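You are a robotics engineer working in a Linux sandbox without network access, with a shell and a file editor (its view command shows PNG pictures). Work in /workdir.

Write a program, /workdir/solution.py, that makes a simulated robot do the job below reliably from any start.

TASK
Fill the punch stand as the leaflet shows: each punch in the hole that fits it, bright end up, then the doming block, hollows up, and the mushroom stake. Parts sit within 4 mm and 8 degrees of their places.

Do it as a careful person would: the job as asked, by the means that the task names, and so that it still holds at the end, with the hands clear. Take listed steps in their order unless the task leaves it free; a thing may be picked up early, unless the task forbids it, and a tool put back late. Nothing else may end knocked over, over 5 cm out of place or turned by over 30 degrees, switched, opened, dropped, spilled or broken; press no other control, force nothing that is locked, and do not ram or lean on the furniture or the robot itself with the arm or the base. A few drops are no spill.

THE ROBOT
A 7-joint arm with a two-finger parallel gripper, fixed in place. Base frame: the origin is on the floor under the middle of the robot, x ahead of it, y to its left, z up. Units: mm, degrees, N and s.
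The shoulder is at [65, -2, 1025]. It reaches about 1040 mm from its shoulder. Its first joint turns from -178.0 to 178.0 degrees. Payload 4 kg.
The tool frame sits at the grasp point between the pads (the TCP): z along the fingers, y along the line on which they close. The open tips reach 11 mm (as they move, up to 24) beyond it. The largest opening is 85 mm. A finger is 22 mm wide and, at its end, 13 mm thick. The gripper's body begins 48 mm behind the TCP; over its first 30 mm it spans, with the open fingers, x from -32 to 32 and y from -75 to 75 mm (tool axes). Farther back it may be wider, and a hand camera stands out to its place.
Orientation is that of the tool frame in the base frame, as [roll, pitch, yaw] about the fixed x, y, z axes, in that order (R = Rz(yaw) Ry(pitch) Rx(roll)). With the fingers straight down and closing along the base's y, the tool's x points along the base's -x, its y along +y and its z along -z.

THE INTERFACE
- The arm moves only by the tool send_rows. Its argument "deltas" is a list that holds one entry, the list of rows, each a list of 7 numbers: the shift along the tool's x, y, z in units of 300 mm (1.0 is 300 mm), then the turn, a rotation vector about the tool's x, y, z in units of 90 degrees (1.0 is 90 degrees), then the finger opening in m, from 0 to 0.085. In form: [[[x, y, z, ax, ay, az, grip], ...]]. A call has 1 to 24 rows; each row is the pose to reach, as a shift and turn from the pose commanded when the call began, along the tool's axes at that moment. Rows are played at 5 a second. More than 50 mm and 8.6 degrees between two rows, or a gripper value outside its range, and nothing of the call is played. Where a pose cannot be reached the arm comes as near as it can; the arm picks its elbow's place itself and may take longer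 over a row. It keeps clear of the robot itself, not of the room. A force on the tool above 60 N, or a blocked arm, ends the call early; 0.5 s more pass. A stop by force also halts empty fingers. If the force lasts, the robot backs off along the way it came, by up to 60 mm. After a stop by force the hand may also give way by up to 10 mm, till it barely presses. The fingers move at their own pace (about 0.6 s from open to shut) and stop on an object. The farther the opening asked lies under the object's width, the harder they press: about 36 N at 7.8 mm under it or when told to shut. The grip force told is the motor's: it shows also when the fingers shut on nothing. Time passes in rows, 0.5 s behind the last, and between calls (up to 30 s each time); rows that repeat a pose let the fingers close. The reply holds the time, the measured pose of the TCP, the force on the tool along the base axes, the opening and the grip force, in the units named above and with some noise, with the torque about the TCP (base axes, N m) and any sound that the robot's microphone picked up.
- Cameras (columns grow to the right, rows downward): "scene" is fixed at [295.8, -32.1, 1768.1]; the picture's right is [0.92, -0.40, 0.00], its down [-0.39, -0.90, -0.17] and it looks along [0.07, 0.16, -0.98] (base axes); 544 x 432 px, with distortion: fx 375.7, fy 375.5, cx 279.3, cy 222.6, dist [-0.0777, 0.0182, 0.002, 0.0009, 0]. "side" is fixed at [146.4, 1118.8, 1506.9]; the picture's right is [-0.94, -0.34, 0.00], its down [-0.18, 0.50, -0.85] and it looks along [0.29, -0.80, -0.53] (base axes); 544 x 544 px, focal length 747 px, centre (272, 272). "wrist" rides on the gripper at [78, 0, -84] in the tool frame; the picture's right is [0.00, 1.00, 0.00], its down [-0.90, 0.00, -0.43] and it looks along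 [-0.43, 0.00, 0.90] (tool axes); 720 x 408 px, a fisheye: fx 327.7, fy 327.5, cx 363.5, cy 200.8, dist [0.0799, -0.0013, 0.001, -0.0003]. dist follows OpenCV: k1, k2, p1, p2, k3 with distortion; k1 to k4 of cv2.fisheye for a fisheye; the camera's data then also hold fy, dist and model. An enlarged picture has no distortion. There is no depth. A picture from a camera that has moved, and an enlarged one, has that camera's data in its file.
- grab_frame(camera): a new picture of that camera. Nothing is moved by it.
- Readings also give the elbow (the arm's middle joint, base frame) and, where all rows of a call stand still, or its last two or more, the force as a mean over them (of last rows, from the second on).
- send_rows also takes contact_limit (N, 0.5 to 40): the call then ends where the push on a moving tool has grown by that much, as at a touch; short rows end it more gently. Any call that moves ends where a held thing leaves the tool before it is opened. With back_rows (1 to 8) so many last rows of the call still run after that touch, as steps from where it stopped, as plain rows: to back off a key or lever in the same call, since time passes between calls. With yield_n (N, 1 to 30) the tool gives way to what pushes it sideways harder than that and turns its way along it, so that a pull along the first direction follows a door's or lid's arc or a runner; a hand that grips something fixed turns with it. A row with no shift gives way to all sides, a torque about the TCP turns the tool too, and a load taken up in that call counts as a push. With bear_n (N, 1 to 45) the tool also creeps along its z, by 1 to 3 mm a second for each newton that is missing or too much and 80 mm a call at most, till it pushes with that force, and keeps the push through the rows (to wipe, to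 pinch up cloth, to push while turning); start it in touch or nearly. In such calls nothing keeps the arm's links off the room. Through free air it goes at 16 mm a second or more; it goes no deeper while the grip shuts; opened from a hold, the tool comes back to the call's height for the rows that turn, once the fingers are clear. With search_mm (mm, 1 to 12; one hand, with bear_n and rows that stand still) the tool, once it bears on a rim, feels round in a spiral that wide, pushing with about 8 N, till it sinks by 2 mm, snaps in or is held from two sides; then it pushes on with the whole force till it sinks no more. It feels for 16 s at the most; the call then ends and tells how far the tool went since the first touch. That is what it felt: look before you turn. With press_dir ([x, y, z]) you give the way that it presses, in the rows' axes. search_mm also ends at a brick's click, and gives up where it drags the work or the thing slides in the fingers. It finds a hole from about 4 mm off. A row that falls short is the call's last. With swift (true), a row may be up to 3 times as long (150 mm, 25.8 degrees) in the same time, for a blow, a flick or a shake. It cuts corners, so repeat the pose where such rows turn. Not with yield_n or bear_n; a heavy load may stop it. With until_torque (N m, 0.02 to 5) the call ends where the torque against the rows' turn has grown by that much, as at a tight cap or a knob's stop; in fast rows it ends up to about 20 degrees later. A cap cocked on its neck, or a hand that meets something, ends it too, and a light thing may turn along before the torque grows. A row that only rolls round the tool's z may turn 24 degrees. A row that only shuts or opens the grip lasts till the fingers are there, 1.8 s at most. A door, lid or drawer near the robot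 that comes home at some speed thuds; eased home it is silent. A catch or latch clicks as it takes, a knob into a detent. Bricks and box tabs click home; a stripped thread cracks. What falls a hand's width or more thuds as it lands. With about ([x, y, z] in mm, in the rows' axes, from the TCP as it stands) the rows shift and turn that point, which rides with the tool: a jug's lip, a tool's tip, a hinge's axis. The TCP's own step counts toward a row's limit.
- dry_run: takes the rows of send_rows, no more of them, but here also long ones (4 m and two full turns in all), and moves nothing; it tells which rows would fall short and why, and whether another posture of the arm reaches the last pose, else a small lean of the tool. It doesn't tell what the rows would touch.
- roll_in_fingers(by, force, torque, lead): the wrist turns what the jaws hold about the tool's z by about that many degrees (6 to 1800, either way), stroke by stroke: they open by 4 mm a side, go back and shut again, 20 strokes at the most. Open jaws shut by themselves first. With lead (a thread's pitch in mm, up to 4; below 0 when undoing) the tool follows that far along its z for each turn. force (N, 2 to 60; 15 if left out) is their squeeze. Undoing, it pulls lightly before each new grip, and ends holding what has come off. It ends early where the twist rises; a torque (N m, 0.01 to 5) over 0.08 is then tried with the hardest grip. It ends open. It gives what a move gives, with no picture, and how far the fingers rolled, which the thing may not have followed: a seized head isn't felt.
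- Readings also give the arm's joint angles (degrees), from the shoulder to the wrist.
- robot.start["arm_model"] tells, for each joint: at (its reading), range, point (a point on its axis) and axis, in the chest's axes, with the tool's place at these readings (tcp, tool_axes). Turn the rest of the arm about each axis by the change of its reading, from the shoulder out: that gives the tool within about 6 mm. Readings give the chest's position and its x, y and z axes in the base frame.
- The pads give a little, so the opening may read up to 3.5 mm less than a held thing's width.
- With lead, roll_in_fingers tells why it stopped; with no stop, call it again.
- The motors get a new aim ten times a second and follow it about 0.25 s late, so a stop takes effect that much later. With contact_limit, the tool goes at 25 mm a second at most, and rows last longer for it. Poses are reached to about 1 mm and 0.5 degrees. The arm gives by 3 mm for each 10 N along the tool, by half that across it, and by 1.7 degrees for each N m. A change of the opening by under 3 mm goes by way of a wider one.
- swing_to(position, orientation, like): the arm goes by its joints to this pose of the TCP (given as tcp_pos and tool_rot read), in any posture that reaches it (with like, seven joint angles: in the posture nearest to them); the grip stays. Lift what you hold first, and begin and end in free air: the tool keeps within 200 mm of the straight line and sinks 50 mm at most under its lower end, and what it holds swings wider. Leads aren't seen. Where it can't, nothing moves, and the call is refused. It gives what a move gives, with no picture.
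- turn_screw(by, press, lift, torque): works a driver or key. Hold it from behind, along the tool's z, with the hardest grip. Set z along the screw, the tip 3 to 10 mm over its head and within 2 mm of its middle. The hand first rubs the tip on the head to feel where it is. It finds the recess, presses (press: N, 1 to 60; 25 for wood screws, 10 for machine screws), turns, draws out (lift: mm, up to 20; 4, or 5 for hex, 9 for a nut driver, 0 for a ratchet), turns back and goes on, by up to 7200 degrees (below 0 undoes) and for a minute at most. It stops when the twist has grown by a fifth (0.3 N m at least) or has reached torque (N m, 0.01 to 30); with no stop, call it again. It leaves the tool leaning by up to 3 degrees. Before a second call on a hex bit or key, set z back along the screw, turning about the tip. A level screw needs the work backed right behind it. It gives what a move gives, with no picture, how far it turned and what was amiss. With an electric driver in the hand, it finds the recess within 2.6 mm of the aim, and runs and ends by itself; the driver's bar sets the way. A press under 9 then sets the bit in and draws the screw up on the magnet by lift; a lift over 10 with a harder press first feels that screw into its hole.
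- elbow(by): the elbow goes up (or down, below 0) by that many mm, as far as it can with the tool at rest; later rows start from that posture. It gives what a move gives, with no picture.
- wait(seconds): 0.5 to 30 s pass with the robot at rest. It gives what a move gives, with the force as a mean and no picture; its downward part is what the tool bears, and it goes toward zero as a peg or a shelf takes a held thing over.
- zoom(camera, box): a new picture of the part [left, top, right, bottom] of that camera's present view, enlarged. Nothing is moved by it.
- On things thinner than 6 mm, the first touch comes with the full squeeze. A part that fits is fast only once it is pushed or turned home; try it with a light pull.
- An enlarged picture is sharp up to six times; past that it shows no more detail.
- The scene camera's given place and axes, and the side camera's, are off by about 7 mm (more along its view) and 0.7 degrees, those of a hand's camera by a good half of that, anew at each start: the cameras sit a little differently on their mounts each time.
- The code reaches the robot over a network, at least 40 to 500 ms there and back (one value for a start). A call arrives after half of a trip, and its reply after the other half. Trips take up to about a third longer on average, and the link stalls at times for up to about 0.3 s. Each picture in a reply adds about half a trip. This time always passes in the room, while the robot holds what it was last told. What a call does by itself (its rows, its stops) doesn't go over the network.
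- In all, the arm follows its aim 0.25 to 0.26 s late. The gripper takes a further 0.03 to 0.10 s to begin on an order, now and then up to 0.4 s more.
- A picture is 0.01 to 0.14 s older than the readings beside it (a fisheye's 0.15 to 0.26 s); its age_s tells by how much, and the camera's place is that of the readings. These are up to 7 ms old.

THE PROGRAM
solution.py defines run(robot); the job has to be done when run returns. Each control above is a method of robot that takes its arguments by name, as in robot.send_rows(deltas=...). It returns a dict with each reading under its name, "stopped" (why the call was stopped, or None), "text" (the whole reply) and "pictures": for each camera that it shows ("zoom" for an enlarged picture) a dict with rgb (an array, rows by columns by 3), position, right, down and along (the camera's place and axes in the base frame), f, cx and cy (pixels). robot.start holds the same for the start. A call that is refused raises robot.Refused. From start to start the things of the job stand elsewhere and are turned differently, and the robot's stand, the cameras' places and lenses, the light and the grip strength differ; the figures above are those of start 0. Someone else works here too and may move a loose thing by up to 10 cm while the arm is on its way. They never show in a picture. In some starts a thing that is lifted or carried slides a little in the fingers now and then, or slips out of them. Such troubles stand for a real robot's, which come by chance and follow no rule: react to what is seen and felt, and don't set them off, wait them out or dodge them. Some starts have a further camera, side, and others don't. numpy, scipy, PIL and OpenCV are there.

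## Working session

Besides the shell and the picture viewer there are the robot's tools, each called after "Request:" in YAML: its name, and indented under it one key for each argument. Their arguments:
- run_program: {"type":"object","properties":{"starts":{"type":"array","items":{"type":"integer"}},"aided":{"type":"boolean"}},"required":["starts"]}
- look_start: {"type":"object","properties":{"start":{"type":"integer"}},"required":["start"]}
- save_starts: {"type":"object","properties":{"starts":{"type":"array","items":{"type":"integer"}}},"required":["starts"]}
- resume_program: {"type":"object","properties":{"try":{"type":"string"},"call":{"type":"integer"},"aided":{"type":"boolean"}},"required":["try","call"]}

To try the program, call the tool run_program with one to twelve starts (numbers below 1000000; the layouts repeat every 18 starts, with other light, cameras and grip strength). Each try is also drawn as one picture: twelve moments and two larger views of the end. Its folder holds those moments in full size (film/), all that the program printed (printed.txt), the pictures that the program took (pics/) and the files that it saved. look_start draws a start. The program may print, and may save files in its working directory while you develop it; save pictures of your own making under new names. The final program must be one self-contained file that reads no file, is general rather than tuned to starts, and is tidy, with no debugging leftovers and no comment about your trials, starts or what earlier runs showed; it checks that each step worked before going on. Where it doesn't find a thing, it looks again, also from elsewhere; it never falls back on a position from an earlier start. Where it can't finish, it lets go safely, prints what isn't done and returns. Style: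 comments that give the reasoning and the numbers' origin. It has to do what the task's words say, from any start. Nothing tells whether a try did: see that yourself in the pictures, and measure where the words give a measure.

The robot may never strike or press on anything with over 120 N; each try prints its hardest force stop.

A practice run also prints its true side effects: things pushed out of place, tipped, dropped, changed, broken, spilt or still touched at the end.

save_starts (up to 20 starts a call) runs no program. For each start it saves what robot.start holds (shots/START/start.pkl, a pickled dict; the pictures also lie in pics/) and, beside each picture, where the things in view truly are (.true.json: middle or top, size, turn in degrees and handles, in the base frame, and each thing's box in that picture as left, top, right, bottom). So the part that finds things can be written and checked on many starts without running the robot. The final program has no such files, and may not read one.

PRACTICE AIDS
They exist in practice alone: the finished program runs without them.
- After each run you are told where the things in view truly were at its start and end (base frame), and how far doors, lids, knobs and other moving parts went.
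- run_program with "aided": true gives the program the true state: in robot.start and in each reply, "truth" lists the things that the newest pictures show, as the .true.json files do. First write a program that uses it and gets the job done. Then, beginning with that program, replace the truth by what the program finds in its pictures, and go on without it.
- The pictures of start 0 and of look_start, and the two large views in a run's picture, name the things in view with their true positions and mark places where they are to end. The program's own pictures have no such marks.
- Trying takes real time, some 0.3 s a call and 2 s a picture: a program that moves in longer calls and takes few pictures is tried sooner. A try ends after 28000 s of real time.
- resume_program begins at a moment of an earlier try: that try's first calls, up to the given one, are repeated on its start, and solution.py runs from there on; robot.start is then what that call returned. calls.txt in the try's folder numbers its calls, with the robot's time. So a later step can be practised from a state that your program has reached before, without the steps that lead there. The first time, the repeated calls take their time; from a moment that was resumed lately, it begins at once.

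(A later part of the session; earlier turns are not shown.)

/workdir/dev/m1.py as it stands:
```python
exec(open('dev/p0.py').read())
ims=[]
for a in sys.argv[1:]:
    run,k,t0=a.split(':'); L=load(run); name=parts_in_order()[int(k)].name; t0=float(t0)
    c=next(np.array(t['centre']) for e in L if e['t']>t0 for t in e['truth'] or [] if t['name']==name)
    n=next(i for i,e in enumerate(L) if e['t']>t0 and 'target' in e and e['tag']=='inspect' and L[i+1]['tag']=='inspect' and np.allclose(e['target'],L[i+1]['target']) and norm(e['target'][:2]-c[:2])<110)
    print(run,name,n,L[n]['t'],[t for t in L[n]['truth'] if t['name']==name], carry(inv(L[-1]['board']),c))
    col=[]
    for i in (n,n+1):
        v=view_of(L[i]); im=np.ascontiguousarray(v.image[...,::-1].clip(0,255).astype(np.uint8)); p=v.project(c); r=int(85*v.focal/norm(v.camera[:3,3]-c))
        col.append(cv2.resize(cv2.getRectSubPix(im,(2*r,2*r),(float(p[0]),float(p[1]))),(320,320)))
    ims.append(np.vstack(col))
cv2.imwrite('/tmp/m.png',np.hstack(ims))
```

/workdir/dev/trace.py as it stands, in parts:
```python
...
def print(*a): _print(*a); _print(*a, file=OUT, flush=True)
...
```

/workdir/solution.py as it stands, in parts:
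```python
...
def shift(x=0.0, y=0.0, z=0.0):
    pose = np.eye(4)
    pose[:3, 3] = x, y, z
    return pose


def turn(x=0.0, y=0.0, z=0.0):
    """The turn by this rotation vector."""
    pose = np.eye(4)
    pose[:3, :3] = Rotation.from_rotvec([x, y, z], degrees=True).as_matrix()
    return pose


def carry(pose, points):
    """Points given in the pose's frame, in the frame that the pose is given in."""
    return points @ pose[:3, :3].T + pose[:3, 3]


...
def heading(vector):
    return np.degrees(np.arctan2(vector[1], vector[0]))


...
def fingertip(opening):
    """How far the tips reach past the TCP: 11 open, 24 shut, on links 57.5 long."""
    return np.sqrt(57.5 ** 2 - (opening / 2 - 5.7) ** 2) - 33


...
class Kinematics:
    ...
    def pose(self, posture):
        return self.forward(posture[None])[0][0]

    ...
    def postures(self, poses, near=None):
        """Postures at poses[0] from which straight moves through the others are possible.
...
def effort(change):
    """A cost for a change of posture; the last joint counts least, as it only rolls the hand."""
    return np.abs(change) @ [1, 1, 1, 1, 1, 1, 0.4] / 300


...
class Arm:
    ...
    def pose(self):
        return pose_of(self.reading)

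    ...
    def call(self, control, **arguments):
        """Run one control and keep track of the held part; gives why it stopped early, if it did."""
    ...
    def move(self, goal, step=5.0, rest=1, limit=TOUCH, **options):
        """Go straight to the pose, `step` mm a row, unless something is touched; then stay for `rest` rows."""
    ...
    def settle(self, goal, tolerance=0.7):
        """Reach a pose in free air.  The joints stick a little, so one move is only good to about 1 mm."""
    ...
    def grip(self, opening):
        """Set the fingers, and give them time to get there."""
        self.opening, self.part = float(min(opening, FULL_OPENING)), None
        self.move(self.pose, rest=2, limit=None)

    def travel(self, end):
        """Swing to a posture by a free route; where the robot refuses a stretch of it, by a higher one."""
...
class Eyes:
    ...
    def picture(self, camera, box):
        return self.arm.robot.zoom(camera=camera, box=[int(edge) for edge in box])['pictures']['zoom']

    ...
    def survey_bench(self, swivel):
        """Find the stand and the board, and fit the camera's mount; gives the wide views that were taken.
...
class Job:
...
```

```bash
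cd /workdir; export OMP_NUM_THREADS=1 OPENBLAS_NUM_THREADS=1; grep -n "slim\|broad" runs/028_start0/trace.txt | awk -F: '$1>300' | grep -v "NOT FOUND" | cut -c1-210 | head -24; echo; sed -n '/724.4 DRAG/,/744.2/p' runs/028_start8/trace.txt | cut -c1-260; echo; sed -n '/467.4 INJECT/,/930.1/p' runs/028_start12/trace.txt | grep -v "recognise\|stand ok" | cut -c1-200 | head -50; python3 dev/m1.py 028_start0:2:490 028_start8:5:665 028_start12:3:470 028_start13:0:230 028_start16:2:375
```

```text
303:          broad planis [(261, 0.95, 145), (261, 0.95, 145)] at [452.1 332.7 763.7] board [-49.2 230.5  19.1] axis [ 1. -0. -0.] sure True err [ 0.1 -0.3  0.7] tilt 90 yaw -90.0
304:2723.1 PLAN broad planisher REST (0, 120, False, -10, 'spare') tip [-5.5 -0.5] cost 6.8 short 0.0 [  62.   31.   -5.  121.   66.   33. -124.] [ 27.  65.   2.  47. -14.  96. 156.] 7 s
306:broad planisher: the fingers did not get hold of it
309:          broad planis [(262, 0.95, 145), (262, 0.95, 145)] at [452.  332.9 763.1] board [-49.3 230.7  18.5] axis [ 1. -0. -0.] sure True err [-0.  -0.1  0.1] tilt 90 yaw -90.0
310:2768.3 PLAN broad planisher REST (0, 120, False, -10, 'spare') tip [-5.5 -0.5] cost 6.8 short 0.0 [  62.   31.   -5.  121.   66.   33. -124.] [ 27.  65.   2.  47. -14.  96. 156.] 7 s
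312:broad planisher: the fingers did not get hold of it
315:          broad planis [(260, 0.95, 145), (259, 0.94, 145)] at [452.  332.8 763. ] board [-49.2 230.6  18.4] axis [ 1. -0. -0.] sure True err [ 0.  -0.2 -0. ] tilt 90 yaw -90.0
316:2812.0 PLAN broad planisher REST (0, 120, False, -10, 'spare') tip [-5.5 -0.5] cost 6.8 short 0.0 [  62.   31.   -5.  121.   66.   33. -124.] [ 27.  65.   2.  47. -14.  96. 156.] 7 s
318:broad planisher: the fingers did not get hold of it
321:          broad planis [(259, 0.94, 145), (257, 0.96, 145)] at [452.1 332.9 763.4] board [-49.1 230.7  18.8] axis [ 1. -0. -0.] sure True err [ 0.1 -0.1  0.4] tilt 90 yaw -90.0
322:2858.4 PLAN broad planisher REST (0, 120, False, -10, 'spare') tip [-5.5 -0.5] cost 6.8 short 0.0 [  62.   31.   -5.  121.   66.   33. -124.] [ 27.  65.   2.  47. -14.  96. 156.] 7 s
324:broad planisher: the fingers did not get hold of it
333:          broad planis [(262, 0.95, 143), (262, 0.95, 143)] at [452.  333.  763.1] board [-49.2 230.8  18.5] axis [ 1. -0. -0.] sure True err [-0.  -0.   0.1] tilt 90 yaw -90.0
342:2986.7 PLAN slim planisher REST (0, 140, False, -10, 'spare') tip [-4.4 -2.9] cost 5.9 short 2.0 [ 76.  44.  -9. 124. -91. -56.  16.] [ 49.  50.  -6. 119. -62. -47.  15.] 2 s
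344:slim planisher: the fingers did not get hold of it
347:          slim planish [(183, 0.9, 114), (183, 0.91, 112)] at [451.2 360.3 765.4] board [-50.  258.1  20.8] axis [ 1.  0. -0.] sure True err [ 0.2  0.3 -0.6] tilt 90 yaw -89.0
348:3034.5 PLAN slim planisher REST (0, 140, False, -10, 'spare') tip [-4.4 -2.9] cost 5.9 short 2.0 [ 76.  44.  -9. 124. -91. -56.  16.] [ 49.  50.  -6. 119. -62. -47.  15.] 2 s
350:slim planisher: the fingers did not get hold of it
353:          slim planish [(187, 0.9, 115), (187, 0.94, 111)] at [451.1 360.3 765.6] board [-50.1 258.1  21.1] axis [ 1.  0. -0.] sure True err [ 0.1  0.3 -0.4] tilt 90 yaw -89.0
354:3085.4 PLAN slim planisher REST (0, 140, False, -10, 'spare') tip [-4.4 -2.9] cost 5.9 short 2.0 [ 76.  44.  -9. 124. -91. -56.  16.] [-58.  56.  -1.  92. -57.  62. 144.] 2 s
356:slim planisher: the fingers did not get hold of it
359:          slim planish [(182, 0.93, 109), (181, 0.94, 106)] at [451.1 360.1 765.2] board [-50.1 257.9  20.7] axis [ 1.  0. -0.] sure True err [ 0.1  0.1 -0.8] tilt 90 yaw -89.0
360:3136.2 PLAN slim planisher REST (0, 140, False, -10, 'spare') tip [-4.4 -2.9] cost 5.9 short 2.0 [ 66.  47. -23. 124. -88. -66.  16.] [  53.   65.  -11.   70. -120.  -77.   44.] 2 s
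362:slim planisher: the fingers did not get hold of it

 724.4 DRAG at [607.4 -37.5 750.7] board [ -45.1 -139.4    6.6] axis [1. 0. 0.] sure True err [ 0.4  0.5 -0.3] tilt 90 yaw 91.0 by [-63.   -1.3  -0. ]
 740.8   stop send_rows stopped in row 5: the force on the tool changed by as much as was asked; the commanded pose now lies on the ro [582.6, -38.6, 787.7] F [-0.6, 0.6, 0.7] 
 744.2  dragged [-62.8  -2.2  -5.3] F [0.4, -0.2, 0.2]

 467.4 INJECT big doming punch at [563.1 -83.5 868. ] board [ -39.  -184.5  123.8] axis [-0.9  0.5  0.1] sure False err [
 470.7   ! Slip send_rows it slipped out of the fingers since 467.4 [562.1, -90.1, 879.2] [-15.  31.  16. 110. 120. -41.  40.] [] 
big doming punch: it slipped out of the fingers
          big doming p [(147, 0.92, 105), (147, 0.92, 105)] at [620.1 -64.4 756.4] board [  18.  -165.6   12.2] axis [-1.  0.  0.] sure True err [ 0.1 -1.4 -0.6] tilt 88 yaw 87.0
 500.7 PLAN big doming punch seat (0, 72, False, False) tip [ 4.6 40.5] cost 1.6 short 0.0 [  4.  37.  17. 101. 155. -28.  26.] [-28.  59.   6.  99.  96. -79. -22.] 0 s
 512.7   confirm #34 ok 0.94 86 [ 0.5 -0.9  0.9] [ 0.1 -0.2  0.1] err [ 0.1 -1.4 -0.6] tilt 88 yaw 87.0
 518.0   stop send_rows stopped in row 7: the force on the tool changed by as much as was asked; the commanded pose now lies on the ro [620.8, -65.3, 780.0] F [0.5, -0.4, 1.1] 
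big doming punch: the fingers met something
          big doming p [(172, 0.93, 144), (172, 0.93, 144)] at [620.  -64.1 755.8] board [  17.9 -165.3   11.6] axis [-1.  0.  0.] sure True err [ 0.  -1.1 -1.2] tilt 88 yaw 87.0
 538.2 PLAN big doming punch seat (0, 68, False, False) tip [ 1.9 40.2] cost 2.8 short 0.0 [  9.  36.  24. 107. 137. -24.  44.] [-27.  57.   8.  99.  97. -76. -25.] 0 s
 548.7   confirm #37 ok 0.94 83 [-0.2 -0.7  0.8] [ 0.2 -0.3  0.1] err [ 0.  -1.1 -1.2] tilt 88 yaw 87.0
 556.5   stop send_rows stopped in row 7: the force on the tool changed by as much as was asked; the commanded pose now lies on the ro [619.2, -64.4, 780.6] F [0.3, 0.1, 0.5] 
big doming punch: the fingers met something
          big doming p [(152, 0.89, 131), (152, 0.89, 131)] at [619.5 -64.6 756.8] board [  17.4 -165.8   12.6] axis [-1.  0.  0.] sure True err [-0.5 -1.6 -0.2] tilt 88 yaw 87.0
 581.5 PLAN big doming punch seat (0, 68, True, False) tip [ 3.9 40.2] cost 2.6 short 0.0 [  5.  36.  19. 107. -37.  22.  39.] [-26.  64.   6.  75. -66.  89. -36.] 0 s
 597.1   confirm #40 ok 0.94 86 [-0.3 -0.1 -0.8] [0.  0.3 0. ] err [-0.5 -1.6 -0.2] tilt 88 yaw 87.0
big doming punch: the fingers met something
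          big doming p [(128, 0.84, 106), (128, 0.84, 106)] at [620.  -64.6 757. ] board [  17.9 -165.8   12.7] axis [-1.  0.  0.] sure True err [-0.  -1.6 -0. ] tilt 88 yaw 87.0
 628.4 PLAN big doming punch seat (0, 72, True, False) tip [ 6.6 40.5] cost 1.7 short 0.0 [ -5.  37.   4. 101.  -9.  26.  13.] [-29.  67.   2.  74. -65.  89. -36.] 0 s
 641.4   confirm #43 ok 0.92 83 [-0.2 -0.1 -0.4] [0.1 0.3 0. ] err [-0.  -1.6 -0. ] tilt 88 yaw 87.0
 650.2   stop send_rows stopped in row 7: the force on the tool changed by as much as was asked; the commanded pose now lies on the ro [619.7, -65.1, 780.1] F [0.0, -0.5, 1.7] 
big doming punch: the fingers met something
          big doming p [(145, 0.89, 122), (145, 0.89, 122)] at [619.8 -64.6 756.5] board [  17.8 -165.8   12.2] axis [-1.  0.  0.] sure True err [-0.2 -1.6 -0.5] tilt 88 yaw 87.0
 670.2 PLAN big doming punch seat (0, 64, False, False) tip [ 1.2 39.9] cost 3.0 short 0.0 [ 13.  36.  31. 112. 115. -22.  64.] [-25.  54.   9. 100.  99. -73. -28.] 0 s
 687.4   confirm #46 ok 0.93 80 [ 0.5 -1.2  0.6] [ 0.2 -0.   0.1] err [-0.2 -1.6 -0.5] tilt 88 yaw 87.0
 702.0   stop send_rows stopped in row 6: the force on the tool changed by as much as was asked; the commanded pose now lies on the ro [618.8, -64.4, 783.7] F [-0.4, 0.2, -2.5] 
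big doming punch: it does not come free
          big doming p [(159, 0.92, 141), (159, 0.92, 140)] at [619.6 -66.8 755.4] board [  17.6 -168.    11.1] axis [-1.   0.1  0. ] sure True err [ 0.6 -0.8 -1.6] tilt 88 yaw 85.0
 730.6 PLAN big doming punch seat (0, 72, False, False) tip [ 4.6 40.5] cost 1.6 short 0.0 [  5.  37.  18. 102. 154. -28.  25.] [-28.  59.   6.  99.  96. -79. -22.] 0 s
 744.6   confirm #49 ok 0.94 85 [-0.7 -1.3  0.8] [ 0.1 -0.2  0.2] err [ 0.6 -0.8 -1.6] tilt 88 yaw 85.0
 749.9   stop send_rows stopped in row 7: the force on the tool changed by as much as was asked; the commanded pose now lies on the ro [620.7, -66.8, 780.4] F [-0.3, -0.5, 0.0] 
big doming punch: the fingers met something
          big doming p [(172, 0.93, 143), (172, 0.93, 143)] at [619.6 -66.4 755.7] board [  17.5 -167.6   11.5] axis [-1.   0.1  0. ] sure True err [ 0.6 -0.4 -1.3] tilt 88 yaw 85.0
 769.5 PLAN big doming punch seat (0, 68, False, False) tip [ 1.9 40.2] cost 2.8 short 0.0 [  9.  36.  25. 107. 138. -23.  41.] [-27.  57.   8.  99.  97. -76. -25.] 1 s
 779.7   confirm #52 ok 0.94 83 [-0.3 -0.8  0.6] [ 0.1 -0.3  0.1] err [ 0.6 -0.4 -1.3] tilt 88 yaw 85.0
 794.1   stop send_rows stopped in row 6: the force on the tool changed by as much as was asked; the commanded pose now lies on the ro [619.4, -67.7, 783.1] F [-0.2, 1.2, 1.4] 
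big doming punch: it does not come free
          big doming p [(143, 0.89, 119), (142, 0.89, 118)] at [619.1 -69.5 757. ] board [  17.  -170.7   12.7] axis [-1.   0.1  0. ] sure True err [ 0.1 -1.5 -0. ] tilt 88 yaw 83.0
 817.9 PLAN big doming punch seat (0, 72, True, False) tip [ 6.6 40.5] cost 1.7 short 0.0 [ -9.  37.  -2. 101.   2.  26.  -2.] [-32.  67.  -4.  74. -61.  86. -38.] 0 s
 831.5   confirm #55 ok 0.93 79 [-0.1  0.  -0.5] [0.1 0.1 0. ] err [ 0.1 -1.5 -0. ] tilt 88 yaw 83.0
 836.9   stop send_rows stopped in row 7: the force on the tool changed by as much as was asked; the commanded pose now lies on the ro [619.2, -69.9, 778.8] F [-0.3, -0.3, 0.6] 
big doming punch: the fingers met something
          big doming p [(164, 0.93, 135), (164, 0.93, 135)] at [619.3 -69.9 755.7] board [  17.2 -171.1   11.4] axis [-1.   0.1  0. ] sure True err [ 0.3 -0.9 -1.3] tilt 88 yaw 83.0
 855.9 PLAN big doming punch seat (0, 60, False, False) tip [ 4.5 33.5] cost 1.7 short 6.0 [ 18.  39.  37. 117.  90. -21.  84.] [-20.  53.  14. 100.  98. -72. -30.] 1 s
 867.5   confirm #58 ok 0.95 69 [ 0.  -1.   0.8] [ 0.2 -0.2  0.1] err [ 0.3 -0.9 -1.3] tilt 88 yaw 83.0
 879.8   lifted w 19.7 of 20 [-0.2  0.   0.3] [0.  0.1 0. ]
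 892.1   grasp #59 1 q0 0.93 q1 0.93 best 0.93 [ 0.4 -0.7  0.4] [-0.  -0.  -0.3] w 19.7 err [0.9 0.4 0.6] tilt -> err [ 1.3 -0.5  0.4] tilt 0 yaw -40.0
 897.0   lowered True short 6.0 left [0.6 0.5 5.7] F [0.4, 1.9, -2.7]
 903.2   confirm #60 ok 0.94 59 [ 1.1 -1.1  0.5] [0.  0.2 0. ] err [-0.1 -1.  -0.6] tilt 0 yaw -41.0
 903.2 PLAN narrow liner seat (0, 40, False, False) tip [ 1.6 31.1] cost 0.8 short 6.0 [ 58.  47.  -5. 114. 106.  46.  19.] [  30.   33.   -3.  122.  116.   24. -143.] 1 s
028_start0 medium doming punch 43 625.9 [{'name': 'medium doming punch', 'centre': [576.0, 532.0, 738.0], 'size': [21.0, 21.0, 92.0], 'yaw': -118.0, 'tilt': 89, 'foot_top_z': [723.0, 753.0]}] [ 75.2 429.5  -6.6]
028_start8 wide liner 47 678.1 [{'name': 'wide liner', 'centre': [607.0, -38.0, 751.0], 'size': [13.0, 13.0, 90.0], 'yaw': 91.0, 'tilt': 90, 'foot_top_z': [745.0, 758.0]}] [ -45.6 -139.9    6.9]
028_start12 big doming punch 32 487.9 [{'name': 'big doming punch', 'centre': [620.0, -63.0, 757.0], 'size': [26.0, 26.0, 98.0], 'yaw': 87.0, 'tilt': 88, 'foot_top_z': [740.0, 774.0]}] [  17.9 -164.2   12.8]
028_start13 tiny doming punch 16 239.9 [{'name': 'tiny doming punch', 'centre': [424.0, 355.0, 751.0], 'size': [13.0, 13.0, 85.0], 'yaw': -105.0, 'tilt': 89, 'foot_top_z': [741.0, 761.0]}] [-27.1 152.8   5.6]
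028_start16 medium doming punch 25 385.8 [{'name': 'medium doming punch', 'centre': [571.0, 60.0, 836.0], 'size': [21.0, 21.0, 92.0], 'yaw': -1.0, 'tilt': 0, 'foot_top_z': [790.0, 882.0]}] [19.   8.5 92.1]
```

View /tmp/m.png

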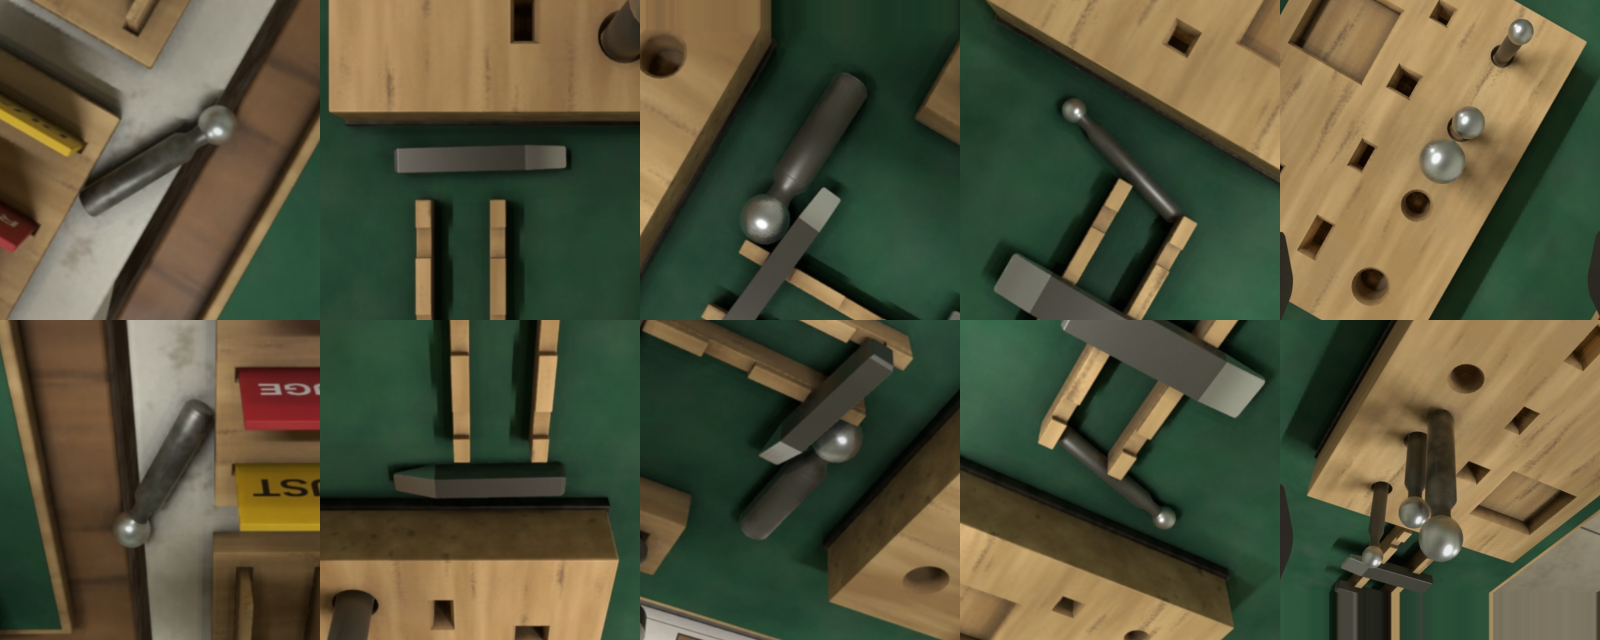

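```bash
cd /workdir; cat > dev/hard3.py <<'E'

def _run(robot):
    job=Job(robot); job.eyes.survey_bench(0); pl,ey,arm=job.planner,job.eyes,job.arm
    yaw=heading(pl.stand[:3,0])
    for opening in (0,32):
      for way,offs in ((90,(12,15,18,21,24,27,30,33,36)),(180,(9,12,13.5,15,17,19,21,23))):
        if opening and way==180: continue
        def at(off,h): return pl.stand@shift(-90-off-(opening/2 if way==90 else 0),0,h+fingertip(opening))@turn(z=way)@turn(y=180)
        ps,_,s=pl.arm.postures([at(20,60),at(20,10),at(20,-38)],arm.posture)
        arm.travel(ps[s.argmin()]); arm.grip(opening)
        for off in offs:
            arm.move(at(off,8),limit=None); arm.settle(at(off,8),0.4)
            r=arm.move(at(off,-43),step=2.4,limit=3)
            q=carry(inv(pl.stand),arm.pose[:3,3])
            print('open',opening,'way',way,'off %.1f'%(-q[0]-90-(opening/2 if way==90 else 0)),'tip under top %.1f'%(fingertip(opening)-q[2]),bool(r),arm.width)
            arm.move(at(off,8),limit=None)
        arm.move(at(20,70),limit=None)
E
cat src/*.py dev/trace.py dev/hard3.py > solution.py; grep -n "swing_to" runs/028_start8/calls.txt | awk '{print}' | sed -n 1,2p
```

```text
2:2 4.5 s swing_to
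3:3 7.5 s swing_to
```

Request:
run_program:
  starts: [12]
  aided: true

```text
start 12: the program ran to its end; ended at 428 s after 212 calls; force stops 0; side effects: none; picture: runs/029_start12/film.png
truly, at the start (base frame, mm): medium doming punch middle [557.0, 428.0, 767.0], turned -90.0 degrees; narrow liner middle [544.0, 381.0, 763.0], turned 90.0 degrees; broad planisher middle [552.0, 333.0, 763.0], turned -90.0 degrees; tiny doming punch middle [553.0, 284.0, 764.0], turned -90.0 degrees; wide liner middle [552.0, -81.0, 765.0], turned -90.0 degrees; big doming punch middle [539.0, -131.0, 769.0], turned 90.0 degrees; slim planisher middle [550.0, -177.0, 762.0], turned -90.0 degrees; small doming punch middle [539.0, -226.0, 765.0], turned 90.0 degrees; doming block middle [658.0, 341.0, 758.0], turned -20.0 degrees; mushroom stake middle [697.0, -128.0, 791.0], turned -90.0 degrees; punch stand middle [577.0, 102.0, 767.0], turned -90.0 degrees; green work board middle [602.0, 102.0, 749.0], turned -90.0 degrees
truly, at the end (base frame, mm): medium doming punch middle [557.0, 428.0, 767.0], turned -90.0 degrees; narrow liner middle [544.0, 381.0, 763.0], turned 90.0 degrees; broad planisher middle [552.0, 333.0, 763.0], turned -90.0 degrees; tiny doming punch middle [553.0, 284.0, 764.0], turned -90.0 degrees; wide liner middle [552.0, -81.0, 765.0], turned -90.0 degrees; big doming punch middle [539.0, -131.0, 769.0], turned 90.0 degrees; slim planisher middle [550.0, -177.0, 762.0], turned -90.0 degrees; small doming punch middle [539.0, -226.0, 765.0], turned 90.0 degrees; doming block middle [658.0, 341.0, 758.0], turned -20.0 degrees; mushroom stake middle [697.0, -128.0, 791.0], turned -90.0 degrees; punch stand middle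 [577.0, 102.0, 767.0], turned -90.0 degrees; green work board middle [602.0, 102.0, 749.0], turned -90.0 degrees; leaflet middle [900.0, 91.0, 863.0], turned -90.0 degrees
open 0 way 90 off 11.2 tip under top 3.4 True 0.2
open 0 way 90 off 15.3 tip under top 25.9 True 0.2
open 0 way 90 off 18.1 tip under top 25.5 True 0.2
open 0 way 90 off 20.7 tip under top 25.4 True 0.2
open 0 way 90 off 23.1 tip under top 25.8 True 0.2
open 0 way 90 off 28.3 tip under top 25.8 True 0.2
open 0 way 90 off 30.9 tip under top 26.3 True 0.2
open 0 way 90 off 34.8 tip under top 32.8 True 0.2
open 0 way 90 off 36.1 tip under top 42.9 False 0.2
open 0 way 180 off 8.4 tip under top -0.3 True 0.2
open 0 way 180 off 11.6 tip under top 36.4 True 0.2
open 0 way 180 off 13.8 tip under top 37.7 True 0.2
open 0 way 180 off 15.5 tip under top 37.9 True 0.2
open 0 way 180 off 15.7 tip under top 37.8 True 0.2
open 0 way 180 off 18.7 tip under top 40.2 True 0.2
open 0 way 180 off 20.3 tip under top 44.0 False 0.2
open 0 way 180 off 23.5 tip under top 43.5 False 0.2
open 32 way 90 off 12.4 tip under top 14.4 True 31.7
open 32 way 90 off 15.0 tip under top 32.7 True 31.7
open 32 way 90 off 18.8 tip under top 32.6 True 31.7
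open 32 way 90 off 21.4 tip under top 32.6 True 31.7
open 32 way 90 off 24.3 tip under top 32.6 True 31.7
open 32 way 90 off 26.6 tip under top 32.5 True 31.7
open 32 way 90 off 30.8 tip under top 32.6 True 31.7
open 32 way 90 off 34.5 tip under top 33.3 True 31.7
open 32 way 90 off 36.7 tip under top 34.6 True 31.7
```

```bash
cd /workdir; cat > dev/hard3.py <<'E'

def _run(robot):
    job=Job(robot); job.eyes.survey_bench(0); pl,ey,arm=job.planner,job.eyes,job.arm
    for opening,offs in ((4,(22,34,37,40)),(10,(22,)),(21,(22,35,38,41)),(32,(39,42)),(45,(22,35,38,41)),(62,(15,22,35,38,41)),(0,(22,))):
        way=90
        def at(off,h): return pl.stand@shift(-90-off-opening/2,0,h+fingertip(opening))@turn(z=way)@turn(y=180)
        ps,_,s=pl.arm.postures([at(20,60),at(20,10),at(20,-38)],arm.posture)
        arm.travel(ps[(s+effort(ps-arm.posture)).argmin()]); arm.grip(opening)
        if opening in (4,32,0):
            arm.settle(at(20,60)); arm.call('wait',seconds=.5)
            if 'side' in robot.start['pictures']:
                c=robot.start['pictures']['side']; r=arm.pose[:3,3]+[0,0,30]-c['position']; u=np.array([r@c['right'],r@c['down']])/(r@c['along'])*c['f']+[c['cx'],c['cy']]
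                cv2.imwrite('hand%d.png'%opening,ey.picture('side',(*u-50,*u+50))['rgb'][...,::-1])
        for off in offs:
            arm.move(at(off,8),limit=None); arm.settle(at(off,8),0.4)
            r=arm.move(at(off,-43),step=2.4,limit=3)
            q=carry(inv(pl.stand),arm.pose[:3,3])
            print('open',opening,'off %.1f'%(-q[0]-90-opening/2),'tip under top %.1f'%(fingertip(opening)-q[2]),bool(r),arm.width)
            arm.move(at(off,8),limit=None)
        arm.move(at(20,70),limit=None)
E
cat src/*.py dev/trace.py dev/hard3.py > solution.py; ls shots/*/pics/000_side.png | tr '\n' ' '
```

```text
shots/0/pics/000_side.png shots/1/pics/000_side.png shots/10/pics/000_side.png shots/1011/pics/000_side.png shots/11/pics/000_side.png shots/12/pics/000_side.png shots/13/pics/000_side.png shots/14/pics/000_side.png shots/15/pics/000_side.png shots/16/pics/000_side.png shots/17/pics/000_side.png shots/18/pics/000_side.png shots/2/pics/000_side.png shots/21/pics/000_side.png shots/3/pics/000_side.png shots/32/pics/000_side.png shots/39/pics/000_side.png shots/4/pics/000_side.png shots/5/pics/000_side.png shots/5004/pics/000_side.png shots/6/pics/000_side.png shots/7/pics/000_side.png shots/8/pics/000_side.png shots/828319/pics/000_side.png shots/9/pics/000_side.png 
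```

Request:
run_program:
  starts: [0]
  aided: true

```text
start 0: the program ran to its end; ended at 399 s after 181 calls; force stops 0; side effects: none; picture: runs/030_start0/film.png
truly, at the start (base frame, mm): medium doming punch middle [457.0, 427.0, 767.0], turned -90.0 degrees; narrow liner middle [445.0, 381.0, 763.0], turned 90.0 degrees; broad planisher middle [452.0, 333.0, 763.0], turned -90.0 degrees; tiny doming punch middle [453.0, 284.0, 764.0], turned -90.0 degrees; wide liner middle [452.0, -81.0, 765.0], turned -90.0 degrees; big doming punch middle [439.0, -131.0, 769.0], turned 90.0 degrees; slim planisher middle [450.0, -177.0, 762.0], turned -90.0 degrees; small doming punch middle [439.0, -226.0, 765.0], turned 90.0 degrees; doming block middle [653.0, 399.0, 758.0], turned -82.0 degrees; mushroom stake middle [597.0, -128.0, 791.0], turned -90.0 degrees
truly, at the end (base frame, mm): medium doming punch middle [457.0, 427.0, 767.0], turned -90.0 degrees; narrow liner middle [445.0, 381.0, 763.0], turned 90.0 degrees; broad planisher middle [452.0, 333.0, 763.0], turned -90.0 degrees; tiny doming punch middle [453.0, 284.0, 764.0], turned -90.0 degrees; wide liner middle [452.0, -81.0, 765.0], turned -90.0 degrees; big doming punch middle [439.0, -131.0, 769.0], turned 90.0 degrees; slim planisher middle [450.0, -177.0, 762.0], turned -90.0 degrees; small doming punch middle [439.0, -226.0, 765.0], turned 90.0 degrees; doming block middle [653.0, 399.0, 758.0], turned -82.0 degrees; mushroom stake middle [597.0, -128.0, 791.0], turned -90.0 degrees; punch stand middle [477.0, 102.0, 767.0], turned -90.0 degrees; green work board middle [502.0, 102.0, 749.0], turned -90.0 degrees
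open 4 off 21.6 tip under top 27.5 True 5.1
open 4 off 34.5 tip under top 28.8 True 5.1
open 4 off 36.7 tip under top 32.2 True 5.1
open 4 off 41.5 tip under top 43.2 False 5.1
open 10 off 22.7 tip under top 28.6 True 9.5
open 21 off 21.4 tip under top 31.0 True 20.8
open 21 off 35.2 tip under top 32.0 True 20.8
open 21 off 38.7 tip under top 42.3 False 20.8
open 21 off 39.9 tip under top 43.5 False 20.8
open 32 off 38.9 tip under top 42.8 False 31.4
open 32 off 41.8 tip under top 43.2 False 31.4
open 45 off 21.3 tip under top 36.3 True 45.0
open 45 off 35.3 tip under top 36.8 True 45.0
open 45 off 38.4 tip under top 41.8 True 45.0
open 45 off 41.2 tip under top 43.3 False 45.0
open 62 off 16.1 tip under top 40.2 True 61.3
open 62 off 21.3 tip under top 40.1 True 61.3
open 62 off 36.0 tip under top 41.3 True 61.3
open 62 off 38.4 tip under top 43.3 False 61.3
open 62 off 41.7 tip under top 42.8 False 61.3
open 0 off 21.7 tip under top 26.3 True 0.0
```

```bash
cd /workdir && cp bak/final_c.py solution.py && md5sum solution.py && wc -l src/*.py && ls bak dev runs | head -120
```

```text
c70be8c79a89be474aceed5ef7d3d31d  solution.py
  135 src/a_geometry.py
  267 src/b_parts.py
  100 src/c_arm.py
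  372 src/d_plan.py
  100 src/e_motion.py
  185 src/f_sight.py
  305 src/g_eyes.py
  240 src/h_job.py
 1704 total
bak:
final_a.py
final_b.py
final_c.py
src_1230
src_1325
src_1510
src_a
src_b
src_c
src_d
src_e

dev:
aided1.py
base.py
brief.sh
c1.py
drops.py
e1.py
e2.py
e3.py
e4.py
e5.py
endpics.py
ev.py
exp1.py
exp2.py
hard.py
hard2.py
hard3.py
k1.py
k2.py
k3.py
k4.py
k5.py
k6.py
k7.py
k8.py
l1.py
l10.py
l2.py
l3.py
l4.py
l5.py
l6.py
l7.py
l8.py
l9.py
last_full.py
m1.py
m10.py
m11.py
m2.py
m3.py
m4.py
m5.py
m6.py
m7.py
m8.py
m9.py
meas.py
mont.py
p0.py
p1.py
p2.py
p3.py
p4.py
p5.py
p6.py
q1.py
q2.py
q3.py
q4.py
q5.py
r1.py
r2.py
s1.py
s2.py
s3.py
s4.py
sheet.py
shim828319.py
show.py
sub.py
trace.py
truth.py
x11.npy

runs:
002_start11
003_start11
004_start11
006_start0
006_start8
007_start0
008_start18
008_start22
009_start22
010_start37
010_start38
010_start41
010_start46
010_start49
010_start50
011_start49
011_start54
011_start57
011_start58
011_start61
011_start62
012_start57
012_start58
012_start67
012_start71
012_start72
012_start77
013_start20004
013_start31419
013_start47027
```

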